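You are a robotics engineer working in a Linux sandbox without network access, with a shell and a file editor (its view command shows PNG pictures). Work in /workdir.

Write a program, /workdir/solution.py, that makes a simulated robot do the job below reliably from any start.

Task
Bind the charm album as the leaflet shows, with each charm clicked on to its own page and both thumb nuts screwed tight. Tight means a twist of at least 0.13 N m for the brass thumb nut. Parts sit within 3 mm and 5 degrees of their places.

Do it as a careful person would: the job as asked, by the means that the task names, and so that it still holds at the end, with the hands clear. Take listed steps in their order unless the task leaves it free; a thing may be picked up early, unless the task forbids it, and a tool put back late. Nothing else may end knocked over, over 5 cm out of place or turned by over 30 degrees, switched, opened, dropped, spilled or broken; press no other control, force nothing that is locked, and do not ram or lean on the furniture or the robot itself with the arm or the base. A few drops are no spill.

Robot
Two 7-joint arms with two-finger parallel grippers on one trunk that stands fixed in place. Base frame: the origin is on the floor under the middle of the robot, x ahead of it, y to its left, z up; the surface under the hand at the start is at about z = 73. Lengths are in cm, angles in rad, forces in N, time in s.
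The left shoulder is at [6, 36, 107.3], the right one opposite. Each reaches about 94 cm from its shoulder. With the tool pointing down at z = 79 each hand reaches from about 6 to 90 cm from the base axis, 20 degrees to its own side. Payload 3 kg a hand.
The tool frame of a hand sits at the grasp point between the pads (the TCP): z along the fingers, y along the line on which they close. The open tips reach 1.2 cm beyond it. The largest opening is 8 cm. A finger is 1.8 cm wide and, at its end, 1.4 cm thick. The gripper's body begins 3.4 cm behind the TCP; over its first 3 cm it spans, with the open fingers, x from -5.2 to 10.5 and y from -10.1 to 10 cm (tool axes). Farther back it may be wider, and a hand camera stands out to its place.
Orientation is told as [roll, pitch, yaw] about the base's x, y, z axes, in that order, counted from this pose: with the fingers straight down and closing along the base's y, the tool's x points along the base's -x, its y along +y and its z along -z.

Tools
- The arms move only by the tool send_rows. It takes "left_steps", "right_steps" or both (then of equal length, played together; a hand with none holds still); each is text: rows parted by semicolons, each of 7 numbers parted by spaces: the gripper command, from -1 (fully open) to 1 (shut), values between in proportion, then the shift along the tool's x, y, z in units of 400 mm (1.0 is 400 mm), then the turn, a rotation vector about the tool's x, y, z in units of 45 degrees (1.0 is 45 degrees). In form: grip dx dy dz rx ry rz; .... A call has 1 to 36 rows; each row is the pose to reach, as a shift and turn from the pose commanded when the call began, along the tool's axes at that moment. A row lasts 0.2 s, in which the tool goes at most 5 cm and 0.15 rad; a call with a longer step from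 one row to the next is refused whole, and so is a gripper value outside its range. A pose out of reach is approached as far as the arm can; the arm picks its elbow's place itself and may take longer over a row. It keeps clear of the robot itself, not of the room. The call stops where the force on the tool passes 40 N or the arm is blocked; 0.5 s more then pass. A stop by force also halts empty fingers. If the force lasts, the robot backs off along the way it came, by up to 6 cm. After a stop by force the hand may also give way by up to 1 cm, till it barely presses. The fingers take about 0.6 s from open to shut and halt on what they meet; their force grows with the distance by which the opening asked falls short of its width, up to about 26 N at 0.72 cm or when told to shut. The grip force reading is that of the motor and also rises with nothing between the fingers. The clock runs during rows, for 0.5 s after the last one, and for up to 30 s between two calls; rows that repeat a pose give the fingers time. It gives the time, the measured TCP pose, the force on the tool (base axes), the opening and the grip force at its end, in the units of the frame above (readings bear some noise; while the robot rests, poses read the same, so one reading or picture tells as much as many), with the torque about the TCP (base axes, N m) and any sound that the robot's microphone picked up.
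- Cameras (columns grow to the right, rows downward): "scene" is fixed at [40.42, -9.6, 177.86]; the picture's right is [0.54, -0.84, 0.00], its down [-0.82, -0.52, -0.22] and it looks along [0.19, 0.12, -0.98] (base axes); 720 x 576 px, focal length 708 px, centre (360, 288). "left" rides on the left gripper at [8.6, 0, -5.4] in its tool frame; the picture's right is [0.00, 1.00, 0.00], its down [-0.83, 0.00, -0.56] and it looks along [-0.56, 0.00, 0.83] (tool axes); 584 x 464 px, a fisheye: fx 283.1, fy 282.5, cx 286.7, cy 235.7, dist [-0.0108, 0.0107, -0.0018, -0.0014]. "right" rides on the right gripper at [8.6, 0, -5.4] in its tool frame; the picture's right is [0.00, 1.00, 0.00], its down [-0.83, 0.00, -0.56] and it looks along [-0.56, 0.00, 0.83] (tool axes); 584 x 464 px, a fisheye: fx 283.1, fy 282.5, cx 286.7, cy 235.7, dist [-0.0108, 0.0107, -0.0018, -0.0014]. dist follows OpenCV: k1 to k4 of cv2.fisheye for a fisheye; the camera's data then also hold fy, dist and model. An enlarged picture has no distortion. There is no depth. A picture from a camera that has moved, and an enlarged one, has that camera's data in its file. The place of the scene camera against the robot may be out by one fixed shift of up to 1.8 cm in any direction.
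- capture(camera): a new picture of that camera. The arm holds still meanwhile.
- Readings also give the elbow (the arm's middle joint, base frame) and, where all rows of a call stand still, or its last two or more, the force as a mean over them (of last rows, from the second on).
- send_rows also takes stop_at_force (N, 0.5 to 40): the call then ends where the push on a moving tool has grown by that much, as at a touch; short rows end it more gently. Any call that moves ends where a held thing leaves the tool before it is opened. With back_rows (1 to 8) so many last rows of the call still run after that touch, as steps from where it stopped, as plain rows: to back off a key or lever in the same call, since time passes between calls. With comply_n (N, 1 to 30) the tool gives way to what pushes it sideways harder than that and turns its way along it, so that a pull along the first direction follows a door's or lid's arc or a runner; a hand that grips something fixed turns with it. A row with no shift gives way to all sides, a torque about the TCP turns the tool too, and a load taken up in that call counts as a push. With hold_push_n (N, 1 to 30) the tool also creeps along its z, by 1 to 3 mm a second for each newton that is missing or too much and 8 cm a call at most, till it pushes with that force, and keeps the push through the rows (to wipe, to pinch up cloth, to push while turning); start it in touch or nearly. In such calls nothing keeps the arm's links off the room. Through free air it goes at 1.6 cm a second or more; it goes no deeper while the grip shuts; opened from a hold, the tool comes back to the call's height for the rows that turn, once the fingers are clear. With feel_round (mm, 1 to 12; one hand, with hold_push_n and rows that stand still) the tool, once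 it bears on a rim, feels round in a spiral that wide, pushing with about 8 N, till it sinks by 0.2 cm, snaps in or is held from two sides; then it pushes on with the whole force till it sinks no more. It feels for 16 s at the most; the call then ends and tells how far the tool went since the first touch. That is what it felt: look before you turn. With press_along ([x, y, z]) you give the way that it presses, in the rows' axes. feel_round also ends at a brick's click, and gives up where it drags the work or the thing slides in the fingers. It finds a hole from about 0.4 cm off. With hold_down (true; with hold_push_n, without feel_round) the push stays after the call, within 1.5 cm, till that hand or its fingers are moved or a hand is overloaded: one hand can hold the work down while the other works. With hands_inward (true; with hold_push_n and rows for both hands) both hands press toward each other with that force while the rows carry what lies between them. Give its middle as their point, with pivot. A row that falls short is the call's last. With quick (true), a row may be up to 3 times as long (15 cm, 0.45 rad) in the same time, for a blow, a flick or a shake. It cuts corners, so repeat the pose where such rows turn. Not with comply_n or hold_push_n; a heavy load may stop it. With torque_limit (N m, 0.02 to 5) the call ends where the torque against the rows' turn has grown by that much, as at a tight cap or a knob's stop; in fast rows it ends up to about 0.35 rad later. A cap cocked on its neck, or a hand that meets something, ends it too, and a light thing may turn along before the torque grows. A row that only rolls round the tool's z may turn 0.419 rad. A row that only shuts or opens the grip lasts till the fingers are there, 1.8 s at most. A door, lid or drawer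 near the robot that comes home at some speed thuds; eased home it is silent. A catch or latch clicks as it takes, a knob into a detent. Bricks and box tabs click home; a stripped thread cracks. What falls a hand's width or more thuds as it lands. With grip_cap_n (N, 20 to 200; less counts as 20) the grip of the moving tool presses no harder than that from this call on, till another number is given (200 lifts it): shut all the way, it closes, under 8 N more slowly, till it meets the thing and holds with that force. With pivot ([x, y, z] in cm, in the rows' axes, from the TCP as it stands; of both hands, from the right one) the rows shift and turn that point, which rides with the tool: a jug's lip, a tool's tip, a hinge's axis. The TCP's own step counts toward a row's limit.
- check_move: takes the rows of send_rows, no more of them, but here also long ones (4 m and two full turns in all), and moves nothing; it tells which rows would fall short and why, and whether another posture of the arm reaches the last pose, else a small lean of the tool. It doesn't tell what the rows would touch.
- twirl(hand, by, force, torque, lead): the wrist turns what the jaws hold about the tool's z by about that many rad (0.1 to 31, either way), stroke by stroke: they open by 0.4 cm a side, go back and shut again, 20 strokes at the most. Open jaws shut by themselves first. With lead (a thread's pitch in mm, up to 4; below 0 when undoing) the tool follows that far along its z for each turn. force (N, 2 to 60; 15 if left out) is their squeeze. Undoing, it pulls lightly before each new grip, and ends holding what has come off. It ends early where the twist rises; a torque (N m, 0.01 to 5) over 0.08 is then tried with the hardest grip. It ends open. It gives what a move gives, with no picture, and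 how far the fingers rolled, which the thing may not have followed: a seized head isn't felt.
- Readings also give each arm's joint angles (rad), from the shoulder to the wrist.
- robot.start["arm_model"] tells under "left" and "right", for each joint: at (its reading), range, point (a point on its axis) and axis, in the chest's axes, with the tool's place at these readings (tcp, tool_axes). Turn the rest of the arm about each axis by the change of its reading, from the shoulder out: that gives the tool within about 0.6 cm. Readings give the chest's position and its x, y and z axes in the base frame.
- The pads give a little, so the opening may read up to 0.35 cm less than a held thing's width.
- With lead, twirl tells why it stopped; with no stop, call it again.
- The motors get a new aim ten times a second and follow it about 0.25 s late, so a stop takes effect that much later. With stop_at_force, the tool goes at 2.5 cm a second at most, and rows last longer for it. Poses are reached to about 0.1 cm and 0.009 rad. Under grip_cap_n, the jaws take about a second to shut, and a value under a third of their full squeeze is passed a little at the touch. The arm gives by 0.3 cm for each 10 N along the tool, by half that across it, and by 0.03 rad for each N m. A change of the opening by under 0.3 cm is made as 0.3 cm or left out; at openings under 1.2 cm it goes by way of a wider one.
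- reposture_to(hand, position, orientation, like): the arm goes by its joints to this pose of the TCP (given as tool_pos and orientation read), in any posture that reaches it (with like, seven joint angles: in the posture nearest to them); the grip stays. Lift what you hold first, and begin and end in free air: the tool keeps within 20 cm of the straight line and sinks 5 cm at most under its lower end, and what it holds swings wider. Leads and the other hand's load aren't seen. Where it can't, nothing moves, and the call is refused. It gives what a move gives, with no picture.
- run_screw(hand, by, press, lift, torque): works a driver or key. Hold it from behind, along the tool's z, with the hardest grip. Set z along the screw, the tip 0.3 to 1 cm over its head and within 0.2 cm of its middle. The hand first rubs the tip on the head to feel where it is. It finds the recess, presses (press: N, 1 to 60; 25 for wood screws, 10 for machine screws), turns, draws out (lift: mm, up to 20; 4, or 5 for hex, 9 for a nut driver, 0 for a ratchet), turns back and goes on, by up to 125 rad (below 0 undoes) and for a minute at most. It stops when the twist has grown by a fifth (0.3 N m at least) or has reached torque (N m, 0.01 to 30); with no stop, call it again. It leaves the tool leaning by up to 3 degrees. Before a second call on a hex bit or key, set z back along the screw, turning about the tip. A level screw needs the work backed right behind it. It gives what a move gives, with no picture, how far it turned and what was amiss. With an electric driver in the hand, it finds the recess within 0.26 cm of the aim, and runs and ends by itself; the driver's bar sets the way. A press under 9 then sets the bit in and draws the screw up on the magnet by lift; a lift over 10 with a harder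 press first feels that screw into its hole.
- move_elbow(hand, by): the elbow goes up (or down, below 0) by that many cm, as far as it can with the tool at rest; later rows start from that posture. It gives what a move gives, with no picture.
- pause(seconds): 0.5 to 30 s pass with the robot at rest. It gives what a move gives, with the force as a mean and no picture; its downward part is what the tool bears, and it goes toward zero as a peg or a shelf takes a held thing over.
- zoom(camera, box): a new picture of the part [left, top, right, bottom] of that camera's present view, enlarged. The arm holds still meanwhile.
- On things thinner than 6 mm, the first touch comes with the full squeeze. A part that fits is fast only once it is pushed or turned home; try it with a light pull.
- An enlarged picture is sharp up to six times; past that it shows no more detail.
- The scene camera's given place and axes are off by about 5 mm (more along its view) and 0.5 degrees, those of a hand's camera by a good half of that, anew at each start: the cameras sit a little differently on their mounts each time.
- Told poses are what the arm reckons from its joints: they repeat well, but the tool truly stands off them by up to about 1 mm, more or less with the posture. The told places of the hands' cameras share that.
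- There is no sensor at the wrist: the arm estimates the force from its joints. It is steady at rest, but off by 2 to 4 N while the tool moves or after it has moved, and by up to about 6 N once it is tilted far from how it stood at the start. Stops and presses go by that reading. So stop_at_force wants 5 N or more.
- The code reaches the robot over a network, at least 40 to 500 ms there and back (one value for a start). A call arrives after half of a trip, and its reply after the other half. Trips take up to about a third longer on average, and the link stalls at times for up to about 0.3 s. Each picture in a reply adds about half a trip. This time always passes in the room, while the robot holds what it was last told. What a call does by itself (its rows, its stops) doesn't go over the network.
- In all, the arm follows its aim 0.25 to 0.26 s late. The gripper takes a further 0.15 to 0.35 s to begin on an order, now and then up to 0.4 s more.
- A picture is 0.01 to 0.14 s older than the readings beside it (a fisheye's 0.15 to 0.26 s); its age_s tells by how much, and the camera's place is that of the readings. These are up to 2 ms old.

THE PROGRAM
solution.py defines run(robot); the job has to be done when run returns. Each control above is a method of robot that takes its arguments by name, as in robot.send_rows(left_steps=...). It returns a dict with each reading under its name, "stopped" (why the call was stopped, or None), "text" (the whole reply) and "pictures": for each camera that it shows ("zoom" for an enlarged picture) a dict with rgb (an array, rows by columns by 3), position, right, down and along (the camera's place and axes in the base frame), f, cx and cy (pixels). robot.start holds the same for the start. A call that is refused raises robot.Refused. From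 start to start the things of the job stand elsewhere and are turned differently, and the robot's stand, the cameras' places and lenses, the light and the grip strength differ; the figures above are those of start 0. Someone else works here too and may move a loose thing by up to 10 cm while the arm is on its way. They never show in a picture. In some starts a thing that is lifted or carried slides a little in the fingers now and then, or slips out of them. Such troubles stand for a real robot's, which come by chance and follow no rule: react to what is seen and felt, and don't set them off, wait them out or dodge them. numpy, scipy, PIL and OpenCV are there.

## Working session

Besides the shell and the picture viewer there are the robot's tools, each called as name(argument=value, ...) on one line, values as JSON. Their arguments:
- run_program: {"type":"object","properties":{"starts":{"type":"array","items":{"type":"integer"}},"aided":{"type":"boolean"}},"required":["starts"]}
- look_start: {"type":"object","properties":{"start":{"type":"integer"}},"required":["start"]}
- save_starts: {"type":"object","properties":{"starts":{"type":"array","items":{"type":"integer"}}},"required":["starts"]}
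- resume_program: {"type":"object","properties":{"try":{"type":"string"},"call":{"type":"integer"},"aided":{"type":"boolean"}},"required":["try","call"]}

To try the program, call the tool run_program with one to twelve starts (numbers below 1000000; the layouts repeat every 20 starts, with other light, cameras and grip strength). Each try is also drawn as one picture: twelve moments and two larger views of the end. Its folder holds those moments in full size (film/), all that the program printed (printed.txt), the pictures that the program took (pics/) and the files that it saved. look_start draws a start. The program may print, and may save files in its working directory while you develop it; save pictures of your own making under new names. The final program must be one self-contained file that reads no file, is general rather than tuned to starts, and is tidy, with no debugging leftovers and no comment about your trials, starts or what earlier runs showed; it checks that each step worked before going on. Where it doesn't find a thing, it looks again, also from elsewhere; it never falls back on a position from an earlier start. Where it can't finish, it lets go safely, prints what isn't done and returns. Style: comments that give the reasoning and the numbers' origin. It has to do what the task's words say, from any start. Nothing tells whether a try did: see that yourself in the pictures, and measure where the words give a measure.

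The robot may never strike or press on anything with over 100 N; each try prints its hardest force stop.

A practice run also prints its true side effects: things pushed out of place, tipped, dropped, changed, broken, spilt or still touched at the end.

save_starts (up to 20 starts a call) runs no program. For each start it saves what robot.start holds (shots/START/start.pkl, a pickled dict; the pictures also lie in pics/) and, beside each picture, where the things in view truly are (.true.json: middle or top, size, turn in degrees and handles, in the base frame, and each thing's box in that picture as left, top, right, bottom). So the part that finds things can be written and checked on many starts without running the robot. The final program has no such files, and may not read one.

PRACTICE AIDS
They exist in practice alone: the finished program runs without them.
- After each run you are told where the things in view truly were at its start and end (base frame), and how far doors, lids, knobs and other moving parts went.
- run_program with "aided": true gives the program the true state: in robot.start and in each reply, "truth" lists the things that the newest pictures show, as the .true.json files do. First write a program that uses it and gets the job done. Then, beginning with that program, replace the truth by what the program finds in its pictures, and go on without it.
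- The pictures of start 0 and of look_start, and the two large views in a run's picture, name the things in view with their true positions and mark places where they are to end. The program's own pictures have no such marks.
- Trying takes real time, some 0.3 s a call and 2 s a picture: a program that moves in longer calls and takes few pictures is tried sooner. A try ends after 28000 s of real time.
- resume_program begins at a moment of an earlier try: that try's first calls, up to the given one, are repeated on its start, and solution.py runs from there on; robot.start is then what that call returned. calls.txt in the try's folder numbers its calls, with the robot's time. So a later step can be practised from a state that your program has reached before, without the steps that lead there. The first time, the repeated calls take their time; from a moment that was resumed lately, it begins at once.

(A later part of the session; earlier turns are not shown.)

```bash
cd /workdir && cat src/s3_hands.py src/s4_bench.py
```

```text
# --------------------------------------------------------------------------- hands

DOWN = pose(rotation=np.diag([-1.0, 1.0, -1.0]))
TIP = 1.2
OPEN, SHUT = 8.0, 0.0


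def tool_pose(position, yaw=0.0, swing=(0, 0, 0)):
    """The tool pointing down, turned by yaw (degrees), then leant by a level rotation vector."""
    return twist(np.r_[position, swing]) @ turn("z", yaw) @ DOWN


def swing_of(tool):
    axis = np.cross(-UP, tool[:3, 2])
    return axis / max(norm(axis), 1e-9) * np.arctan2(norm(axis), -tool[2, 2])


# The hand as boxes (low corner, high corner) in the tool's frame, measured in the other hand's pictures:
# the body in two steps, the block on its back, the camera and its stalk, and the wrist.
BODY = [((-1.9, -10.2, -5.5), (1.9, 10.2, -3.4)), ((-2.8, -10.4, -11.0), (2.8, 10.4, -5.5)),
        ((-5.2, -1.8, -8.5), (-2.8, 1.8, -4.3)), ((7.2, -2.2, -8.4), (10.9, 2.2, -4.6)),
        ((2.8, -0.8, -10.0), (7.2, 0.8, -7.0)), ((-4.4, -4.4, -14.0), (4.4, 4.4, -10.7)),
        ((-8.0, -9.0, -24.0), (8.0, 9.0, -14.0))]


def finger_boxes(gap, thick, top, end, wide=0.9):
    return [((-wide, gap / 2, top), (wide, gap / 2 + thick, end)),
            ((-wide, -gap / 2 - thick, top), (wide, -gap / 2, end))]


def finger_ends(gap):
    return finger_boxes(gap, 1.4, -0.6, TIP)


def finger_roots(gap):
    return finger_boxes(gap, 2.6, -3.4, -0.6, wide=1.05)


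def pad_edges(gap):
    """The edges of the open pads that the hand's own camera sees, as fitted in enlarged pictures."""
    ends = np.array([((0.845, 0.98, -0.4), (0.845, 0.98, 0.85)), ((0.75, 0.83, -0.59), (-0.7, 0.83, -0.59)),
                     ((-0.895, 0.2, -0.56), (-0.895, 0.6, -0.56)),
                     ((0.845, 0.25, 0.985), (0.845, 0.75, 0.985))]) + (0, gap / 2, 0)
    return Lines(np.vstack([ends, ends * (1, -1, 1)]), 0.06)


class Hand:
    """One arm with its gripper and camera."""

    def __init__(self, robot, side):
        self.robot, self.side, self.sign = robot, side, 1 if side == "left" else -1
        self.shoulder = (np.array(robot.start["chest position"])
                         + robot.start["arm_model"][side]["point"][0] @ np.array(robot.start["chest axes"]))
        self.lens = robot.start["pictures"][side]
        self.opening, self.part, self.load = OPEN, None, None
        self.home = tool_pose((self.shoulder[0] + 36, self.shoulder[1] + 16 * self.sign, self.shoulder[2] - 2))
        self.note(robot.start)
        self.told_mount = self.mount = inv(self.tool) @ camera_pose(self.lens)

    def note(self, reply):
        angles = reply[self.side + "_orientation"]
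        self.tool = pose(reply[self.side + "_tool_pos"], Rotation.from_euler("xyz", angles).as_matrix()) @ DOWN
        self.gap = reply[self.side + "_finger_gap"]
        self.force = np.array(reply[self.side + "_wrist_force"])
        self.reply = reply
        return reply

    def wrist(self, tool):
        """The tool's yaw, and how far that is from the middle of the last joint's range.

        That joint runs from -209 to 119 degrees, so its middle is 45 degrees off the arm's own heading.
        """
        out = tool[:2, 3] - self.shoulder[:2]
        middle = np.degrees(np.arctan2(out[1], out[0])) - 45 * self.sign
        off = wrap(heading(twist(np.r_[0, 0, 0, -swing_of(tool)]) @ tool @ DOWN) - middle)
        return middle + off, off

    def stretch(self, tool):
        """Shoulder to wrist, which is 21 cm behind the TCP and 8.8 cm off the tool's axis (arm_model)."""
        out = tool[:3, 3] - 21 * tool[:3, 2] - self.shoulder
        along = out @ tool[:3, 2]
        return np.hypot(along, norm(out - along * tool[:3, 2]) - 8.8)

    def reaches(self, tool):
        """Within the arm's 72 cm from shoulder to wrist, and the last joint's range, with some to spare."""
        return self.stretch(tool) < 70.0 and abs(self.wrist(tool)[1]) < 150

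    def way(self, stops, step, spin):
        """Poses through the stops, at most step cm and spin rad apart, that keep the wrist in its range."""
        poses = []
        for a, b in zip([self.tool] + stops, stops):
            ends = np.array([np.r_[t[:3, 3], self.wrist(t)[0], swing_of(t)] for t in (a, b)])
            change = ends[1] - ends[0]
            count = max(norm(change[:3]) / step, (np.radians(abs(change[3])) + norm(change[4:])) / spin)
            between = np.linspace(*ends, int(count) + 2)[1:]
            poses += [tool_pose(row[:3], row[3], row[4:]) for row in between]
        return poses

    def rows(self, poses):
        units = np.repeat([40.0, np.pi / 4], 3)
        rows = [np.r_[1 - self.opening / 4, untwist(inv(self.tool) @ p) / units] for p in poses]
        return {self.side + "_steps": "; ".join(" ".join(f"{v:.5f}" for v in row) for row in rows)}

    def move(self, *stops, step=4.0, rest=2, **options):
        """Goes through the stops and rests there for some rows. Gives why it stopped early, or None."""
        poses = self.way(list(stops), step, 0.14) + [stops[-1]] * rest
        while poses:
            # A row's turn is counted from the call's start, so a call has to end short of a half turn.
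            count = next((i for i, p in enumerate(poses[:36]) if apart(self.tool, p)[1] > 160), 36)
            if self.note(self.robot.send_rows(**self.rows(poses[:count]), **options))["stopped"]:
                return self.reply["stopped"]
            poses = poses[count:]
        return None

    def settle(self, tool):
        """Comes down on to a pose exactly. The joints stick in slow, small moves, so it does so in hops."""
        for _ in range(4):
            self.move(raised(tool, 0.75), tool, step=0.8)
            distance, angle = apart(self.tool, tool)
            if distance < 0.04 and angle < 0.25:
                break

    def shift(self, height, **options):
        return self.move(raised(self.tool, height), **options)

    def grip(self, opening):
        self.opening = opening
        self.note(self.robot.send_rows(**self.rows([self.tool] * 2)))

    def screens(self, tool):
        """Boxes that hide things from the camera: the fingers, the gripper's body and, last, what they hold."""
        boxes = np.array(finger_ends(self.gap) + finger_roots(self.gap) + BODY[:2])
        screens = [(tool @ pose((low + high) / 2), (high - low) / 2 + 0.08) for low, high in boxes]
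        return screens + ([(tool @ self.load, self.part.shape.box() + 0.15)] if self.part else [])

    def picture(self, box=None):
        if box is None:
            picture = self.robot.capture(camera=self.side)["pictures"][self.side]
        else:
            picture = self.robot.zoom(camera=self.side, box=box)["pictures"]["zoom"]
        # The camera's told place is newer and less rounded than the last reading of the tool.
        self.tool = camera_pose(picture) @ inv(self.told_mount)
        return View(picture, self.tool @ self.mount, self.screens(self.tool))

    def look(self, points, margin):
        """An enlarged picture that takes in the points with a margin (cm) round them."""
        corners = (np.reshape(points, (-1, 1, 3)) + margin * np.vstack([np.eye(3), -np.eye(3)])).reshape(-1, 3)
        places = pixels(self.lens, apply(inv(self.tool @ self.mount), corners))
        size = self.lens["rgb"].shape[1::-1]
        low = np.clip(places.min(0), 0, np.subtract(size, 40))
        high = np.clip(places.max(0), low + 40, size)
        return self.picture([int(v) for v in (*low, *high)])


def fit_mount(mount, pads, pad_shots, page, page_shots):
    """Where a camera truly sits on its hand. A shot is a view with the tool's pose.

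    The pads, which ride with the tool, fix the camera's place; a page that lies level and is seen from
    several places fixes how it is turned. Gives the mount, the page's pose and the share of edges that fit.
    """
    for reach in REACHES:
        traced = []
        for shape, (view, tool) in [(pads, s) for s in pad_shots] + [(PAGE, s) for s in page_shots]:
            view.camera = tool @ mount
            frame = page if shape is PAGE else tool
            points, tangents = visible_edges(shape, frame, view)
            planes, found = view.trace(apply(frame, points), tangents @ frame[:3, :3].T,
                                       reach if shape is PAGE else min(reach, 0.07))
            traced.append((shape, tool, points[found], planes[found]))

        def changed(x):
            return mount @ twist(x[:6]), page @ twist([*x[6:9], 0, 0, x[9]])

        def misses(x):
            camera, lying = changed(x)
            return np.concatenate([
                (apply(inv(camera) @ (inv(tool) @ lying if shape is PAGE else np.eye(4)), points) * planes).sum(1)
                for shape, tool, points, planes in traced] + [0.01 * x])

        fit = least_squares(misses, np.zeros(10), loss="cauchy", f_scale=reach / 4)
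        mount, page = changed(fit.x)
    return mount, page, float(np.mean(np.abs(fit.fun) < 0.03))


# --------------------------------------------------------------------------- the bench and its heights

# The board's frame has the album's axes; its origin is the middle of the back cover's top in the jig.
BOARD_Z, TABLE_Z, RAILS_Z, JIG_Z = -0.6, -1.7, 0.3, 0.4
BOARD_LOW, BOARD_HIGH = np.array([-40.0, -17.65]), np.array([40.0, 13.35])
RAILS = [(20, 8), (20, -1.5), (20, -11), (-20, 8), (-20, -1.5)]
# The leaflet is a sheet that leans back from its foot; its frame is the middle of that foot.
LEAFLET_WIDTH, LEAFLET_LENGTH, LEAFLET_SLOPE = 42.4, 30.3, 60.0


def block(low, high):
    return grid(*zip(low, high))


class Part:
    """One of the loose things. Its frame is None while it isn't known where it lies."""

    def __init__(self, name, shape):
        self.name, self.shape, self.frame, self.bound = name, shape, None, False

    def solid(self):
        return apply(self.frame, self.shape.solid)


@lru_cache(maxsize=None)
def skin(boxes, spacing):
    """Points over all faces of some boxes but their backs (low z, toward the wrist)."""
    points = []
    for low, high in boxes:
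        inside = grid(*[np.linspace(a, b, int((b - a) / spacing) + 2) for a, b in zip(low, high)])
        points.append(inside[(np.isclose(inside, high).any(1) | np.isclose(inside, low)[:, :2].any(1))])
    return np.vstack(points)


def finger_skin(gap, spare=0.0):
    """The room that the fingers' ends sweep between a gap and that much more on each side."""
    return skin(tuple(finger_boxes(round(gap, 1), 1.4 + spare, -0.6, TIP)), 0.4)


class Terrain:
    """The height of things over the table, as a map. What clears it can come and go straight from above."""

    CELL, SIZE = 0.1, 1300

    def __init__(self, board, solids):
        self.corner = board[:2, 3] - self.CELL * self.SIZE / 2
        self.heights = np.full((self.SIZE, self.SIZE), board[2, 3] + TABLE_Z, np.float32)
        for solid in sorted(solids, key=lambda points: points[:, 2].max()):
            hull = cv2.convexHull(self.cells(solid)[:, ::-1].astype(np.int32))
            cv2.fillConvexPoly(self.heights, hull, float(solid[:, 2].max()))
        # Sideways margins: 0.1 cm for the fingers, whose place is known best, and 0.6 cm for the rest.
        self.tight, self.wide = (cv2.dilate(self.heights, cv2.getStructuringElement(cv2.MORPH_ELLIPSE, (n, n)))
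                                 for n in (3, 13))

    def cells(self, points):
        return np.clip(np.rint((points[..., :2] - self.corner) / self.CELL).astype(int), 0, self.SIZE - 1)

    def sunk(self, points, heights):
        """How far the deepest of the points (last axis but one) lies under the map."""
        cells = self.cells(points)
        return (heights[cells[..., 0], cells[..., 1]] - points[..., 2]).max(-1)

    def lift(self, tool, gap, spare=0.0):
        """How far the hand would have to rise from that pose to touch nothing; below 0 it is clear."""
        roots = skin(tuple(finger_roots(round(gap + 2 * spare, 1))), 0.4)
        return max(self.sunk(apply(tool, finger_skin(gap, spare)), self.tight),
                   self.sunk(apply(tool, roots), self.tight) + 0.2,
                   self.sunk(apply(tool, skin(tuple(BODY), 0.8)), self.wide) + 0.3)

    def crowding(self, tool):
        """A small cost for a pose whose body stands over something near, as the posts."""
        return 0.3 * max(0.0, 2 + self.sunk(apply(tool, skin(tuple(BODY), 0.8)), self.wide))


class Bench:
    """What is known of the work place."""

    def __init__(self, parts):
        self.parts = parts
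        self.board = self.album = self.leaflet = None

    def fixtures(self):
        """The convex solids that are no loose parts."""
        solids = [block((*BOARD_LOW, TABLE_Z), (*BOARD_HIGH, BOARD_Z))]
        solids += [block((x - 5.5, y - 2.5, BOARD_Z), (x + 5.5, y + 2.5, RAILS_Z)) for x, y in RAILS]
        solids += [block((4.3, 1.0, BOARD_Z), (7.1, 3.8, JIG_Z)) * (*sides, 1) for sides in grid((1, -1), (1, -1))]
        solids = [apply(self.board, solid) for solid in solids]
        album = [PAGE.solid - UP * PAGE.thick / 2, COG.solid + (PIN_X, 0, COG.thick / 2)]
        album += [at_height(hole + polar(POST_RADIUS, np.arange(0, 360, 45)), POST_HEIGHT) for hole in PAGE.holes[:2]]
        solids += [apply(self.album, solid) for solid in album]
        for up in np.arange(0.5, LEAFLET_LENGTH + 0.5, 0.5):
            band = block((-LEAFLET_WIDTH / 2, up - 0.5, -0.5), (LEAFLET_WIDTH / 2, up, 0.3))
            solids.append(apply(self.leaflet @ turn("x", LEAFLET_SLOPE), band))
        return solids

    def terrain(self, without=None):
        solids = self.fixtures()
        for part in self.parts:
            if part is not without and part.frame is not None:
                solids.append(part.solid())
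                if part.shape is PAGE:
                    solids.append(apply(part.frame, block((PIN_X - 0.25, -0.25, 0),
                                                          (PIN_X + 0.25, 0.25, PAGE.thick / 2 + PIN_HEIGHT))))
        return Terrain(self.board, solids)
```

```bash
cd /workdir && cat src/s5_plan.py src/s7_job.py
```

```text
# --------------------------------------------------------------------------- choosing grasps

# tool: the pose at which the jaws shut; width: the part between them; spare: the room on each side before.
Grasp = namedtuple("Grasp", "cost hand tool width spare")
LEANS = (0, 10, -10, 20, -20, 30, -30, 40, -40)
# Places (x, z) on the pad at which the middle of a part's wall may lie. The pad spans 1.8 by 1.7 cm.
BITES = grid(span(0.6, 0.2), [0], np.arange(0.35, 1.11, 0.05))
# Opening of each jaw on letting go.
RELEASE = 0.3


def is_flat(frame):
    return tilt(frame) < 4


def upright(frame):
    return frame if frame[2, 2] >= 0 else frame @ turn("x", 180)


def leant(yaw, lean):
    """The tool turned by yaw, then leant about its closing line, which thus stays level."""
    return turn("z", yaw) @ DOWN @ turn("y", lean)


def strain(hand, tool):
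    """The cost of a pose near the end of the arm's reach or the wrist's range, where it is least exact."""
    return max(0.0, hand.stretch(tool) - 66) / 2 + (hand.wrist(tool)[1] / 130) ** 4


def best_bite(part, terrain, turned, middle, wall):
    """Sets the turned tool on a pinch (its middle, and from there to one wall) as deep as there is room."""
    shape, rotation = part.shape, turned[:3, :3]
    width = 2 * np.abs((part.solid() - middle) @ rotation[:, 1]).max()
    walls = BITES + np.array([[1], [-1]])[:, None] * (wall @ rotation) * (1, 0, 1)
    fits = ((np.abs(walls[..., 0]) < 0.65) & (np.abs(walls[..., 2] - 0.35) < 0.76)).all(0)
    costs = 4 * norm(walls - (0, 0, 0.35), axis=2).max(0) + 2 * np.abs(BITES[:, 0])
    places = middle - BITES @ rotation.T
    if is_flat(part.frame):
        # On the album the tips may not pass the part's underside, or a page's by more than a strip.
        lowest = places[:, 2] + (finger_skin(width) @ rotation[2]).min()
        fits &= lowest > middle[2] - shape.thick / 2 + (-0.55 if shape is PAGE else 0.08)
    options = []
    for spare, price in ((0.7, 0.0), (0.4, 1.0), (0.2, 3.0)):
        sunk = terrain.sunk(places[fits][:, None] + finger_skin(width, spare) @ rotation.T, terrain.tight)
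        options += [(cost + price, place, spare) for cost, place, depth in zip(costs[fits], places[fits], sunk)
                    if depth < (-0.03 if shape is PAGE else -0.08)]
    if not options:
        return None
    cost, place, spare = min(options, key=lambda option: option[0])
    return Grasp(cost, None, pose(place, rotation), width, spare)


def grasps(part, hands, terrain):
    """The ways to take a part that touch nothing else, cheapest first."""
    found = []
    for angle, offset in part.shape.pinches:
        pinch = part.frame @ turn("z", angle) @ pose((0, offset, 0))
        slope = np.degrees(np.arcsin(abs(pinch[2, 0])))
        if slope > (35 if part.shape is STRIP else 16):
            continue
        wall = pinch[:3, 0] * (part.shape.corners @ polar(1, [angle])[0]).max()
        for side, lean in grid((90, -90), LEANS):
            turned = leant(heading(pinch) + side, lean)
            near = pose(pinch[:3, 3]) @ turned @ pose((0, 0, -0.8))
            able = [hand for hand in hands if hand.reaches(near)]
            grasp = able and best_bite(part, terrain, turned, pinch[:3, 3], wall)
            if grasp and terrain.lift(grasp.tool, grasp.width, grasp.spare) < 0:
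                cost = grasp.cost + (lean / 20) ** 2 + slope / 5 + abs(offset) * 2 / part.shape.radius
                found += [grasp._replace(cost=cost + strain(hand, grasp.tool), hand=hand) for hand in able]
    return sorted(found, key=lambda grasp: grasp.cost)


def placing(hand, shape, load, width, seat, terrain):
    """The best way to bring a held part (load: its pose in the tool's frame) to its seat on the album.

    Gives the cost, the seat turned as chosen, and how far over the seat the hand has to let go because
    its body would meet the posts; or None. A strip slides down the posts from 2.2 cm; a page, which would
    tip and bind, only from 0.6; a charm or a nut has to be brought all the way.
    """
    options = []
    most = {STRIP: 2.2, PAGE: 0.6}.get(shape, 0.0)
    if shape is NUT and (tilt(load) > 3 or norm(load[:2, 3]) > 0.15):
        return None
    for spin in np.arange(0, 360, shape.period or 15):
        goal = seat @ turn("z", spin)
        tool = goal @ inv(load)
        if tool[2, 2] > -0.7 or abs(tool[2, 1]) > 0.15 or not hand.reaches(tool):
            continue
        short = max(0.0, terrain.lift(tool, width, RELEASE))
        if short <= most:
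            options.append((strain(hand, tool) + 2 * short + terrain.crowding(tool), goal, short))
    return min(options, key=lambda option: option[0], default=None)


def levelling(load):
    """The lean at which a held part is best let go over the board, and its tilt then."""
    return min(((lean, tilt(leant(0, lean) @ load)) for lean in range(-40, 41, 2)),
               key=lambda option: option[1] + option[0] ** 2 / 100)


def direct_plans(part, hands, seat, terrain, options):
    """Those of the grasps from which the part can go straight to its seat, with the cost of that added."""
    best = np.inf
    for grasp in options if is_flat(part.frame) else ():
        if grasp.cost > best + 2:
            break
        way = placing(grasp.hand, part.shape, inv(grasp.tool) @ part.frame, grasp.width, seat, terrain)
        if way:
            best = min(best, grasp.cost + way[0])
            yield grasp._replace(cost=grasp.cost + way[0])


def plans(part, hands, seat, terrain):
    """Grasps for a part, best first. One after which it has to be laid down and taken anew costs 8 more."""
    options = grasps(part, hands, terrain)
    found = list(direct_plans(part, hands, seat, terrain, options))
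    for grasp in options[:40]:
        lean, left = levelling(inv(grasp.tool) @ part.frame)
        # From 35 degrees even a nut, the tallest part, still falls on to its face.
        if left < 35:
            found.append(grasp._replace(cost=grasp.cost + 8 + left / 10 + (20 if part.shape is PAGE else 0)))
    return sorted(found, key=lambda grasp: grasp.cost)


# --------------------------------------------------------------------------- the job

class Job:
    def __init__(self, robot):
        self.robot = robot
        self.hands = [Hand(robot, "left"), Hand(robot, "right")]
        self.bench = Bench([])
        self.active = None
        self.stack = 0.0

    # ----- moving about

    def use(self, hand):
        """One arm works at a time; the other waits at its own side."""
        for other in self.hands:
            if other is not hand and apart(other.tool, other.home)[0] > 2:
                self.travel(other, other.home)

    def clearance(self, hand, tool, terrain):
        lift = terrain.lift(tool, hand.gap, max(0.0, hand.opening - hand.gap) / 2)
        if hand.part:
            lift = max(lift, terrain.sunk(apply(tool @ hand.load, hand.part.shape.solid), terrain.wide))
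        return -lift

    def travel(self, hand, goal):
        """Goes up, across and down, 1.5 cm over everything and no higher, so what slips out falls little."""
        terrain = self.bench.terrain(without=hand.part)
        stops = [hand.tool] + hand.way([goal], 3.5, 0.135)
        fine = [hand.tool] + hand.way(stops[1:], 0.9, 0.04)
        needs = np.array([tool[2, 3] + max(0.0, 1.5 - self.clearance(hand, tool, terrain)) for tool in fine])
        reach = len(fine) // (len(stops) - 1) + 1
        for i, at in enumerate(np.linspace(0, len(fine) - 1, len(stops)).round().astype(int)):
            near = slice(max(0, at - reach), at + reach + 1)
            low = [need for need, tool in zip(needs[near], fine[near]) if need > tool[2, 3]]
            stops[i] = raised(stops[i], max(low + [stops[i][2, 3]]) - stops[i][2, 3])
        # The arm cuts corners, so it dwells at the top of a climb and of a descent.
        first = [stops[0]] * 2 if stops[0][2, 3] > hand.tool[2, 3] + 0.1 else []
        last = [stops[-1], goal] if stops[-1][2, 3] > goal[2, 3] + 0.1 else []
        stopped = hand.move(*first, *stops[1:], *last, step=4.8)
        if stopped:
            raise Trouble(f"the {hand.side} arm was stopped on its way: {stopped}")

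    def looks(self, hand, points, stance, count, margin=0.8):
        """Pictures of the points from count places some way apart, the tool turned as in stance."""
        terrain = self.bench.terrain(without=hand.part)
        middle = (points.max(0) + points.min(0)) / 2
        options = []
        for offset in grid(span(10, 2), span(10, 2), (11, 14, 18)):
            tool = pose(middle + offset - stance[:3, :3] @ hand.mount[:3, 3], stance[:3, :3])
            view = View(hand.lens, tool @ hand.mount, hand.screens(tool))
            # Some 20 degrees off the vertical a picture shows heights and still pins the place well.
            slant = np.degrees(np.arctan2(norm(offset[:2]), offset[2]))
            aside = np.degrees(np.arccos(-offset @ view.camera[:3, 2] / norm(offset)))
            if aside < 48 and hand.reaches(tool):
                options.append((20 * (1 - view.shows(points, 20).mean()) + abs(slant - 20) / 10 + aside / 30
                                + offset[2] / 4, tool))
        views, used = [], []
        for _ in range(count):
            options.sort(key=lambda option: option[0] + apart(option[1], hand.tool)[0] / 20)
            tool = next((tool for _, tool in options if all(norm((tool - u)[:2, 3]) > 5 for u in used)
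                         and self.clearance(hand, tool, terrain) > 1.5), None)
            if tool is None:
                break
            used.append(tool)
            self.travel(hand, tool)
            views.append(hand.look(points, margin))
        if not views:
            raise Trouble(f"the {hand.side} hand finds no place to look from")
        return views

    def calibrate(self, hand, page):
        """Finds the true place of a hand's camera, which is told only to about half a centimetre."""
        self.use(hand)
        shots = []
        for offset in ((0, 0, 11), (-6, 5, 11), (-6, -5, 14)):
            self.travel(hand, tool_pose(page.frame[:3, 3] + offset))
            shots.append((hand.look(page.solid(), 1.8), hand.tool))
        pads = pad_edges(hand.gap)
        sides = [View(hand.look(apply(hand.tool, (0, side * 4.6, 0.2)), 2.0).picture, hand.mount) for side in (1, -1)]
        shift, share = locate(pads, sides, [pose(p) for p in grid(*[span(1.2, 0.4)] * 3)],
                              grid(*[span(0.25, 0.05)] * 3), np.array([1, 1, 1, 0.01, 0.01, 0.01]), 0.05, 4)
        mount = inv(shift) @ hand.mount
        for view, tool in shots:
            view.camera = tool @ mount
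        frames = [raised(page.frame, z) @ turn("z", yaw) for z, yaw in grid(span(0.8, 0.4), span(3, 1))]
        lying, _ = locate(PAGE, [view for view, _ in shots], frames, grid(span(1.5, 0.1), span(1.5, 0.1), [0]),
                          LEVEL * (1, 1, 5, 1, 1, 1))
        lying = pose(lying[:3, 3]) @ turn("z", heading(lying))
        mount, lying, fit = fit_mount(mount, pads, [(view, np.eye(4)) for view in sides], lying, shots)
        debug("calibrated", hand.side, share, fit, lying[:3, 3], untwist(inv(hand.told_mount) @ mount))
        if min(share, fit) < 0.7:
            return False
        hand.mount, page.frame = mount, lying
        return True

    # ----- taking a part

    def sight(self, hand, part):
        """Looks at a part from where the hand is. Says whether it lies where it was thought to."""
        view = hand.look(part.solid(), 1.2)
        shape = part.shape
        frames = [part.frame @ turn("z", yaw) for yaw in span(4, 1 if shape is PAGE else 4)]
        doubt = LEVEL * (1, 1, 0.5, 1, 1, 1) if is_flat(part.frame) else np.array([0.15] * 3 + [0.1] * 3)
        frame, share = locate(shape, [view], frames, grid(span(0.6, 0.1), span(0.6, 0.1), [0]), doubt, guess=part.frame)
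        debug("sight", part.name, share, frame[:3, 3], view=view, shape=shape, frame=frame)
        if share > 0.55:
            part.frame = frame
        return share > 0.55

    def weigh_up(self, hand):
        """Measures how the held part sits between the pads, as it may have turned or slid there."""
        shape, expected = hand.part.shape, hand.tool @ hand.load
        view = hand.look(apply(expected, shape.solid), 1.0)
        view.screens.pop()
        load, share = held_fit(shape, view, hand.tool, hand.load)
        frame = hand.tool @ load
        debug("held", hand.part.name, share, load[:3, 3], untwist(inv(hand.load) @ load) * (1, 1, 1, 57.3, 57.3, 57.3), hand.gap,
              tool=hand.tool, load=hand.load, view=view, shape=shape, frame=frame)
        if share > 0.5:
            hand.load = load
        return share > 0.5

    def take(self, part, seat):
        """Picks a part up. Gives the hand that holds it."""
        grasp = None
        for _ in range(4):
            terrain = self.bench.terrain(without=part)
            options = plans(part, self.hands, seat, terrain)
            if not options:
                raise Trouble(f"no hand can get at the {part.name}")
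            near = [option for option in options if grasp and option.hand is grasp.hand
                    and option.cost < options[0].cost + 2 and apart(option.tool, grasp.tool)[1] < 12]
            if near:
                grasp = near[0]
                break
            grasp = options[0]
            self.use(grasp.hand)
            grasp.hand.opening = OPEN
            self.travel(grasp.hand, raised(grasp.tool, 4.0))
            if not self.sight(grasp.hand, part):
                part.frame = None
                raise Trouble(f"the {part.name} isn't where it was")
        hand = grasp.hand
        debug("grasp", part.name, hand.side, grasp.cost, grasp.width, grasp.spare, hand.wrist(grasp.tool), tilt(grasp.tool),
              (inv(grasp.tool) @ part.frame)[:3, 3])
        hand.grip(min(OPEN, grasp.width + 2 * grasp.spare))
        above = raised(grasp.tool, 1.8)
        hand.settle(above)
        stopped = hand.move(grasp.tool, step=1.0, stop_at_force=8)
        debug("down", stopped, untwist(inv(grasp.tool) @ hand.tool), hand.force)
        hand.grip(SHUT)
        debug("shut", hand.gap, hand.force)
        hand.part, hand.load = part, inv(hand.tool) @ part.frame
        stopped = hand.move(raised(hand.tool, 2.5), step=1.0)
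        self.weigh_up(hand)
        part.frame = None
        return hand

    # ----- the album

    def find_posts(self, hand, stance):
        """The back cover has some play in its jig, so its posts are measured anew for each part."""
        shape, album = Posts(self.stack), self.bench.album
        ends = apply(album, grid([SPINE_X], (-POST_Y, POST_Y), np.linspace(max(self.stack, 2.5), POST_HEIGHT, 5)))
        views = self.looks(hand, ends, stance, 2)
        frames = [album @ pose((SPINE_X, 0, 0)) @ turn("z", yaw) @ pose((-SPINE_X, 0, 0)) for yaw in span(2, 2)]
        frame, share = locate(shape, views, frames, grid(span(0.5, 0.05), span(0.5, 0.05), span(0.15, 0.05)), LEVEL, 0.05, guess=album)
        debug("posts", share, apply(frame, (SPINE_X, 0, 0)), heading(frame), view=views, shape=shape, frame=frame)
        if share < 0.5:
            raise Trouble("the posts can't be made out")
        self.bench.album = frame

    def confirm(self, hand, part, seat, stance):
        views = self.looks(hand, apply(seat, part.shape.solid[::4]), stance, 2)
        frames = [seat @ turn("z", yaw) for yaw in span(2, 1)]
        frame, share = locate(part.shape, views, frames, grid(span(0.4, 0.08), span(0.4, 0.08), span(0.4, 0.08)),
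                              LOOSE * (1, 1, 1, 0.1, 0.1, 1), 0.08, guess=seat)
        debug("seated", part.name, share, frame[:3, 3], untwist(inv(seat) @ frame) * (1, 1, 1, 57.3, 57.3, 57.3), view=views, shape=part.shape, frame=frame)
        part.frame = frame
```

```bash
cd /workdir && cat exp/dbg.py exp/e2.py exp/e4.py dev/lib.py dev/m0.py dev/p1.py dev/collect1.py show.py
```

```text
import pickle
np.set_printoptions(precision=2,suppress=True,linewidth=170)
_N=[0]
def debug(*a,view=None,shape=None,frame=None,**extra):
    tag=''
    if view is not None:
        ims=[]
        for v in (view if isinstance(view,list) else [view]):
            im=v.rgb[...,::-1].copy()
            if shape is not None and frame is not None:
                P,_=visible_edges(shape,frame,v)
                for u in v.project(apply(frame,P)): cv2.circle(im,tuple(int(x) for x in u*16),20,(255,0,255),-1,cv2.LINE_AA,4)
            ims.append(im)
        _N[0]+=1; tag='d%03d'%_N[0]
        cv2.imwrite(tag+'_'+a[0]+'.jpg',np.hstack(ims))
        vs=view if isinstance(view,list) else [view]
        pickle.dump(dict(views=[(dict(v.picture,rgb=None,png=cv2.imencode('.jpg',v.rgb,[1,97])[1]),v.camera,v.screens) for v in vs],frame=frame,args=a,**extra),open(tag+'.pkl','wb'))
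    print(tag,*[round(float(x),2) if isinstance(x,(float,np.floating)) else np.array(x) if isinstance(x,tuple) else x for x in a])
SH={'strip':STRIP,'tag':PAGE,'album':PAGE,'ring':RING,'flower':FLOWER,'hexagon':HEXAGON,'sun':SUN,'cog':COG,'thumb':NUT}
def fill(b,T):
    ref={'black':(0,-20),'blue':(9.5,-20),'green':(-9.5,-20),'yellow':(0,20),'pink':(9.5,20)}
    t=[t for t in T if t['name'].split()[0] in ref][0]; bx,by=np.array(t['centre'][:2])-ref[t['name'].split()[0]]
    B=pose((bx+1.5,by,74.7))@turn('z',-90)
    for t in T:
        sh=SH[t['name'].split()[1]]; p=Part(t['name'],sh); c=list(t['centre'])
        if sh is PAGE: c[2]=75.15
        elif t['tilt']==0 and c[2]>74.4: c[2]=74.1+sh.thick/2
        p.frame=pose(c)@turn('z',t['yaw']+(12.75 if sh is COG else 0)); b.parts.append(p)
    b.board=B; b.album=B.copy(); b.leaflet=B@pose((0,17,-1.3))
def say(hand,t=''):
    r=hand.reply; h=hand.side
    print('  ',t,r['time'],r[h+'_tool_pos'],'F',r[h+'_wrist_force'],'M',r[h+'_moment'],'gap',r[h+'_finger_gap'],r['stopped'],{k:v for k,v in r.items() if not k.startswith(('left','right','chest')) and k not in('text','time','stopped','pictures','truth')})

def run(robot):
    j=Job(robot); b=j.bench; fill(b,robot.start['truth'])
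    P=lambda n:[p for p in b.parts if n in p.name and not p.bound]
    j.calibrate(j.hands[0],P('yellow')[0]); j.calibrate(j.hands[1],P('green')[0])
    def put(part,where,k=None):
        shape=part.shape
        base=lambda:(k.frame if k else b.album)
        old=part.frame
        try: hand=j.take(part,base()@where)
        except Trouble as e:
            print(e); T=[t for h in ('left','right','scene') for t in robot.capture(camera=h)['truth'] if t['name']==part.name]
            t=min(T,key=lambda t:norm(t['centre']-old[:3,3])); part.frame=pose([*t['centre'][:2],old[2,3]])@turn('z',t['yaw'])
            hand=j.take(part,base()@where)
        cost,goal,short=placing(hand,shape,hand.load,hand.gap,base()@where,b.terrain())
        spin=inv(base()@where)@goal
        if k is None: j.find_posts(hand,goal@inv(hand.load))
        else: j.confirm(hand,k,k.frame,goal@inv(hand.load))
        goal=base()@where@spin
        tip=(b.album[2,3]+POST_HEIGHT) if k is None else k.frame[2,3]+.15+PIN_HEIGHT
        up=tip+shape.thick/2-goal[2,3]
        j.travel(hand,raised(goal,up+1.0)@inv(hand.load)); j.weigh_up(hand)
        at=lambda z:raised(goal,z)@inv(hand.load)
        hand.move(at(up+.25),step=.5); hand.settle(at(up+.25)); debug('settled',untwist(inv(at(up+.25))@hand.tool)*(1,1,1,57.3,57.3,57.3)); say(hand)
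        if shape is NUT:
            hand.move(at(up-.9),step=.15,stop_at_force=5); say(hand,'on %.2f'%((hand.tool@hand.load)[2,3]-.55-tip)); j.weigh_up(hand)
            hand.note(robot.twirl(hand=hand.side,by=6.3,force=15,torque=.15,lead=.8)); say(hand,'tw'); hand.part=None
            for i in range(4):
                v=hand.look(apply(hand.tool,(0,0,1)),2.5); debug('nut',view=v)
                hand.note(robot.twirl(hand=hand.side,by=20,force=15,torque=.15,lead=.8)); say(hand,'tw')
                if hand.reply['stopped']: break
            print(hand.reply['text'])
            v=hand.look(apply(hand.tool,(0,0,1)),2.5); debug('nut',view=v)
            return
        if k is None:
            hand.move(at(up-.8),step=.2,stop_at_force=6); say(hand,'in'); j.weigh_up(hand)
            hand.move(at(short+.05),step=.5,stop_at_force=8); say(hand,'low %.2f %.2f'%(short,(hand.tool@hand.load)[2,3]-goal[2,3]))
        else:
            for z in (.4,.2,0,-.15,-.3,-.45,-.6,-.8):
                hand.aim=None; d=at(z)[2,3]-(at(up+.25)[2,3] if z==.4 else last); last=at(z)[2,3]
                hand.move(raised(hand.tool,d),step=.15); say(hand,'z%.2f %.2f'%(z,(hand.tool@hand.load)[2,3]-goal[2,3]))
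                if hand.force[2]>18: break
        hand.grip(hand.gap+2*RELEASE+.2); hand.part=None; part.frame=goal; part.bound=True
        hand.move(raised(hand.tool,2),step=1); hand.opening=OPEN
        j.confirm(hand,part,goal,hand.tool)
        if k is None: j.stack+=shape.thick
    for pn,cn in (('blue','gold'),('yellow','purple'),('green','white'),('pink','teal'),('black','red')):
        w=pose((SPINE_X,0,j.stack+.4))
        opts=[(pl[0].cost,p) for p in P('strip') for pl in [plans(p,j.hands,b.album@w,b.terrain(p))] if pl]
        put(min(opts,key=lambda o:o[0])[1],w)
        pg=P(pn)[0]; put(pg,pose((0,0,j.stack+.15)))
        put(P(cn)[0],pose((PIN_X,0,.55)),pg)
    put(P('brass')[0],pose((SPINE_X,2,POST_HEIGHT+.45)))

def run(robot):
    j=Job(robot); b=j.bench; fill(b,robot.start['truth'])
    P=lambda n:[p for p in b.parts if n in p.name and not p.bound]
    j.calibrate(j.hands[0],P('yellow')[0]); j.hands=j.hands[:1]
    part=[p for p in P('strip') if abs(p.frame[0,3]-51.3)<.3][0]; where=pose((SPINE_X,0,.4))
    old=part.frame
    try: hand=j.take(part,b.album@where)
    except Trouble as e:
        print(e); T=[t for h in ('left','right','scene') for t in robot.capture(camera=h)['truth'] if t['name']==part.name]
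        t=min(T,key=lambda t:norm(t['centre']-old[:3,3])); part.frame=pose([*t['centre'][:2],old[2,3]])@turn('z',t['yaw'])
        hand=j.take(part,b.album@where)
    cost,goal,short=placing(hand,STRIP,hand.load,hand.gap,b.album@where,b.terrain())
    spin=inv(b.album@where)@goal
    for off in ((0,0),(.07,0),(-.07,0),(0,.07),(0,-.07),(.13,0),(-.13,0),(0,.13),(0,-.13),(0,0),(.2,0),(0,.2),(0,0)):
        j.find_posts(hand,goal@inv(hand.load)); goal=pose((*off,0))@b.album@where@spin
        tip=b.album[2,3]+POST_HEIGHT; at=raised(goal,tip+.4+.3-goal[2,3])@inv(hand.load)
        j.travel(hand,raised(at,1.2)); hand.settle(at); e0=hand.tool[:3,3]-at[:3,3]
        st=hand.shift(-2.3,step=1,stop_at_force=8)
        print('OFF',off,'err',e0,'end',hand.tool[:3,3]-at[:3,3]+UP*.3,'F',hand.force,bool(st))
        hand.move(raised(at,1),step=1); j.weigh_up(hand)
import glob,pickle,json,time,sys
import mont
for f in sorted(glob.glob('/workdir/src/s[0-9]_*.py')): exec(compile(open(f).read(),f,'exec'))
np.set_printoptions(precision=3,suppress=True,linewidth=170)
STARTS=(0,2,3,4,5,7,11,13,14,15)
def load(s): return pickle.load(open(f'/workdir/runs/006_start{s}/log.pkl','rb'))
def draw(view,shape,frame,im=None,col=(255,0,255)):
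    im=view.rgb[...,::-1].copy() if im is None else im
    P,_=visible_edges(shape,frame,view)
    for u in view.project(apply(frame,P)): cv2.circle(im,tuple((u*16).astype(int)),24,col,-1,cv2.LINE_AA,4)
    return im
def dbg(run,n):
    d=pickle.load(open(glob.glob(f'/workdir/runs/{run}*/d{n:03d}.pkl')[0],'rb'))
    d['V']=[View(dict(p,rgb=cv2.imdecode(p['png'],1)),c,s) for p,c,s in d['views']]
    return d
from lib import *
M=pickle.load(open('mounts.pkl','rb'))
def views(s,tag):
    L=load(s); out=[]
    for l in L[1:]:
        if l['tag']==tag:
            told,m=M[s,l['h']]; t=camera_pose(l['pic'])@inv(told)
            boxes=finger_boxes(8)+[((0,0,-7.0),(2.6,10.3,3.6))]
            v=View(l['pic'],t@m,[(t@pose(a),np.add(b,.08)) for a,b in boxes]); v.l=l; out.append(v)
    T=L[0]['start']['truth']; b=[t for t in T if t['name'].startswith('black')][0]['centre']
    return out,pose([b[0]+1.5,b[1]+20,74.7])@turn('z',-90),T
def ortho(V,album,z,res=.1,xr=46,y0=-26,y1=30):
    xs=np.arange(xr,-xr,-res); ys=np.arange(y1,y0,-res)
    G=np.stack(np.meshgrid(-xs,ys),-1); P=apply(album,np.dstack([G,np.full(G.shape[:2],z-74.7)]))
    best=np.full(G.shape[:2],1e9); im=np.zeros(G.shape[:2]+(3,),np.uint8)
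    for v in V:
        d=np.where(v.shows(P),norm(P-v.camera[:3,3],axis=2),1e9); k=d<best
        im[k]=sample(v.rgb,v.project(P))[k]; best=np.minimum(best,d)
    return im
if __name__=='__main__':
    V,A,T=views(0,'tile'); im=ortho(V,A,74.1,res=.06)[...,::-1].copy()
    for x in range(-45,46,5):
        u=int((x+46)/.06); cv2.line(im,(u,0),(u,12),(0,0,255)); cv2.putText(im,str(x),(u-8,26),0,.45,(0,0,255))
    for y in range(-25,30,5):
        u=int((30-y)/.06); cv2.line(im,(0,u),(12,u),(0,0,255)); cv2.putText(im,str(y),(14,u+4),0,.45,(0,0,255))
    cv2.imwrite('/workdir/v/ortho.png',im)
from lib import *
class FakeRobot:
    def __init__(s,start): s.start=start
SH={'strip':STRIP,'tag':PAGE,'album':PAGE,'ring':RING,'flower':FLOWER,'hexagon':HEXAGON,'sun':SUN,'cog':COG,'thumb':NUT}
def truth(s):
    T={}
    for f in glob.glob(f'/workdir/shots/{s}/pics/*.true.json'):
        for t in json.load(open(f))['things']: T[(t['name'],tuple(t['centre']))]=t
    return list(T.values())
def bench_from(T):
    ref={'black':(0,-20),'blue':(9.5,-20),'green':(-9.5,-20),'yellow':(0,20),'pink':(9.5,20)}
    t=[t for t in T if t['name'].split()[0] in ref][0]; bx,by=np.array(t['centre'][:2])-ref[t['name'].split()[0]]
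    parts=[]
    B=pose((bx+1.5,by,74.7))@turn('z',-90)
    for t in T:
        sh=SH[t['name'].split()[1]]; p=Part(t['name'],sh); c=list(t['centre'])
        if sh is PAGE: c[2]=75.15
        elif t['tilt']==0 and c[2]>74.4: c[2]=74.1+sh.thick/2
        p.frame=pose(c)@turn('z',t['yaw']+(12.75 if sh is COG else 0)); p.tilt=t['tilt']
        if 0<t['tilt']<180:
            q=apply(inv(B),c); d=[(q[0]-40,(1,0)),(-40-q[0],(-1,0)),(q[1]-13.35,(0,1)),(-17.65-q[1],(0,-1))]
            o=B[:3,:3]@[*max(d)[1],0]; p.frame=twist(np.r_[c,np.cross(UP,o)*np.radians(t['tilt'])])@turn('z',t['yaw'])
        parts.append(p)
    b=Bench(parts); b.board=B; b.album=B.copy(); b.leaflet=B@pose((0,16,-1.3))
    return b
ORDER=['strip','blue','gold','strip','yellow','purple','strip','green','white','strip','pink','teal','strip','black','red','brass']
def seat_for(b,k,sh):
    lv=min(k//3,5); z=1.1*lv
    if sh is STRIP: return b.album@pose((SPINE_X,0,z+.4))
    if sh is PAGE: return b.album@pose((0,0,z+.95))
    if sh is NUT: return b.album@pose((SPINE_X,2,POST_HEIGHT+.3))
    return b.album@pose((PIN_X,0,z+1.5))
if __name__=='__main__':
  for s in map(int,sys.argv[1:]):
    st=pickle.load(open(f'/workdir/shots/{s}/start.pkl','rb')); H=[Hand(FakeRobot(st),h) for h in ('left','right')]
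    b=bench_from(truth(s)); out=[]; t0=time.time()
    for k,name in enumerate(ORDER):
        best=None
        for p in b.parts:
            if name in p.name and not p.bound:
                seat=seat_for(b,k,p.shape); ter=b.terrain(p); P=plans(p,H,seat,ter)
                if P and (best is None or P[0].cost<best[0].cost): best=(P[0],p,seat,ter)
        if best is None: out.append(name+':NONE'); p=[p for p in b.parts if name in p.name and not p.bound][0]; p.bound=True; p.frame=seat_for(b,k,p.shape); continue
        g,p,seat,ter=best; load=inv(g.tool)@p.frame
        w=placing(g.hand,p.shape,load,g.width,seat,ter) if is_flat(p.frame) else None
        lean=round(np.degrees(np.arcsin(-g.tool[2,0])))
        out.append(f"{name[:3]}:{g.hand.side[0]}{g.cost:.0f}"+(f"/l{lean}" if lean else '')+(f"/s{g.spare}" if g.spare<.7 else '')+('/E' if p.shape is STRIP and g.width>5 else '')+(f"/o{load[0,3]:.0f}" if p.shape is PAGE else '')+(f"/h{w[2]:.1f}" if w and w[2]>0 else '')+('' if w else '/REST'))
        p.bound=True; p.frame=seat
    print(s,' '.join(out),round(time.time()-t0))
import numpy as np, cv2, pickle
from scipy.spatial.transform import Rotation as Rot
R0=np.diag([-1.,1,-1])
def Rof(o): return Rot.from_euler('xyz',o).as_matrix()@R0
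def Ryl(yaw,lean=0):
    return Rot.from_euler('z',np.radians(yaw)).as_matrix()@R0@Rot.from_euler('y',np.radians(lean)).as_matrix()
class A:
    def __init__(s,robot):
        s.r=robot; s.last=robot.start; s.g={'left':-1,'right':-1}; s.log=[]
        s.mp=np.array([8.6,0,-5.4]); s.mR=np.array([[0,1,0],[-.8275,0,-.5615],[-.5615,0,.8275]]).T
    def pose(s,h): return np.array(s.last[h+'_tool_pos']),Rof(s.last[h+'_orientation'])
    def go(s,h,p,R=None,g=None,v=3.5,hold=1,**k):
        if g is not None: s.g[h]=g
        p0,Ra=s.pose(h); Rb=Ra if R is None else R
        d=Ra.T@(np.array(p)-p0); rv=Rot.from_matrix(Ra.T@Rb).as_rotvec()
        n=int(max(1,np.ceil(np.linalg.norm(d)/v),np.ceil(np.linalg.norm(rv)/0.14)))
        rows=[[s.g[h],*(d*(i+1)/n/40),*(rv*(i+1)/n/(np.pi/4))] for i in range(n)]
        rows+= [rows[-1]]*hold
        s.last=s.r.send_rows(**{h+'_steps':';'.join(' '.join('%.5f'%v for v in r) for r in rows)},**k)
        return s.last
    def grip(s,h,gap,n=1,**k):
        s.g[h]=1-gap/4
        s.last=s.r.send_rows(**{h+'_steps':';'.join(['%.4f 0 0 0 0 0 0'%s.g[h]]*n)},**k)
        return s.last
    def zoom(s,h,P,rad,tag=''):
        p,R=s.pose(h); q=s.mR.T@(R.T@(np.array(P)-p)-s.mp)
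        th=np.arctan2(np.hypot(q[0],q[1]),q[2]); u=283*th*q[:2]/max(np.hypot(q[0],q[1]),1e-9)+[286.7,235.7]
        w=283*rad/np.linalg.norm(q)
        box=[int(max(0,u[0]-w)),int(max(0,u[1]-w)),int(min(584,u[0]+w)),int(min(464,u[1]+w))]
        r=s.r.zoom(camera=h,box=box)
        z=r['pictures']['zoom']
        s.log.append(dict(tag=tag,pic=z,h=h,p=s.pose(h)[0],R=s.pose(h)[1],gap=s.last[h+'_finger_gap'],truth=r.get('truth'),box=box))
        return z
    def save(s): pickle.dump(s.log,open('log.pkl','wb'))
    def say(s,h,t=''):
        r=s.last; print(t,r['time'],r[h+'_tool_pos'],r[h+'_orientation'],'F',r[h+'_wrist_force'],'M',r[h+'_moment'],'gap',r[h+'_finger_gap'],r[h+'_gripper_force'],r['stopped'],{k:v for k,v in r.items() if 'sound' in k or 'heard' in k})
def run(robot):
    a=A(robot)
    T=robot.start['truth']
    blk=[t for t in T if t['name'].startswith('black')][0]
    bx,by=blk['centre'][0],blk['centre'][1]+20
    a.log.append(dict(tag='start',start=robot.start))
    def cap(h,tag,box=None):
        r=robot.capture(camera=h) if box is None else robot.zoom(camera=h,box=box)
        a.log.append(dict(tag=tag,pic=r['pictures'][h if box is None else 'zoom'],h=h,p=a.pose(h)[0],R=a.pose(h)[1],gap=a.last[h+'_finger_gap'],truth=r.get('truth'),box=box))
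    S={'left':1,'right':-1}
    for h in ('left','right'):
        a.go(h,(54,-8+S[h]*24,110),Ryl(0),hold=2); cap(h,'wide')
    for h in ('left','right'):
        s=S[h]; o='left' if h=='right' else 'right'
        a.go(o,(42,-s*50,105),Ryl(0))
        for y in (11,33):
            a.go(h,(bx-4.5,by+s*y,107),Ryl(0),hold=2); cap(h,'tile',[147,0,427,280])
        P=np.array([bx,by+s*20,75.3])
        for k,(dx,dy,dz) in enumerate(((4,0,11),(-4,5,11),(-4,-5,11))):
            a.go(h,P+[dx,dy,dz],Ryl(0),hold=2); a.zoom(h,P,7.2,'cal')
            if k==0:
                p,R=a.pose(h)
                for sg in (-1,1): a.zoom(h,p+R@[0,sg*4.6,0.2],1.8,'pad')
        n=0
        for t in T:
            P=np.array(t['centre'])
            if (P[1]-by)*s>0 and 'page' not in t['name'] and 'cover' not in t['name'] and (t['tilt'] or P[2]<74.4 or (n<1 and P[0]<72 and 'strip' not in t['name'])):
                n+=not t['tilt']
                for dx,dy in ((4,-4),(-2,4)):
                    a.go(h,P+[min(dx,74-P[0]),dy,14],Ryl(0),hold=2); a.zoom(h,P,4.2 if 'strip' in t['name'] else 2.8,'part'); a.log[-1]['thing']=t
    a.save()
import sys,glob,cv2,numpy as np
# show.py RUN n n n ... : montage of debug pictures
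d=glob.glob('/workdir/runs/'+sys.argv[1]+'*')[0]; ims=[]
for n in sys.argv[2:]:
    f=glob.glob(d+'/d%03d_*.jpg'%int(n))[0]; im=cv2.imread(f)
    for k in range(0,im.shape[1],584):
        t=im[:,k:k+584].copy(); t=cv2.copyMakeBorder(t,0,584-t.shape[0],0,584-t.shape[1],0); cv2.putText(t,f.split('/')[-1][:-4],(4,20),0,.7,(0,0,255),2); ims.append(t)
c=4 if len(ims)>6 or len(ims)==4 else min(3,len(ims)); ims+=[ims[0]*0]*(-len(ims)%c)
M=np.vstack([np.hstack(ims[i:i+c]) for i in range(0,len(ims),c)]); s=min(1,1560/M.shape[1])
cv2.imwrite('/workdir/v/a.png',cv2.resize(M,None,fx=s,fy=s,interpolation=cv2.INTER_AREA))
```

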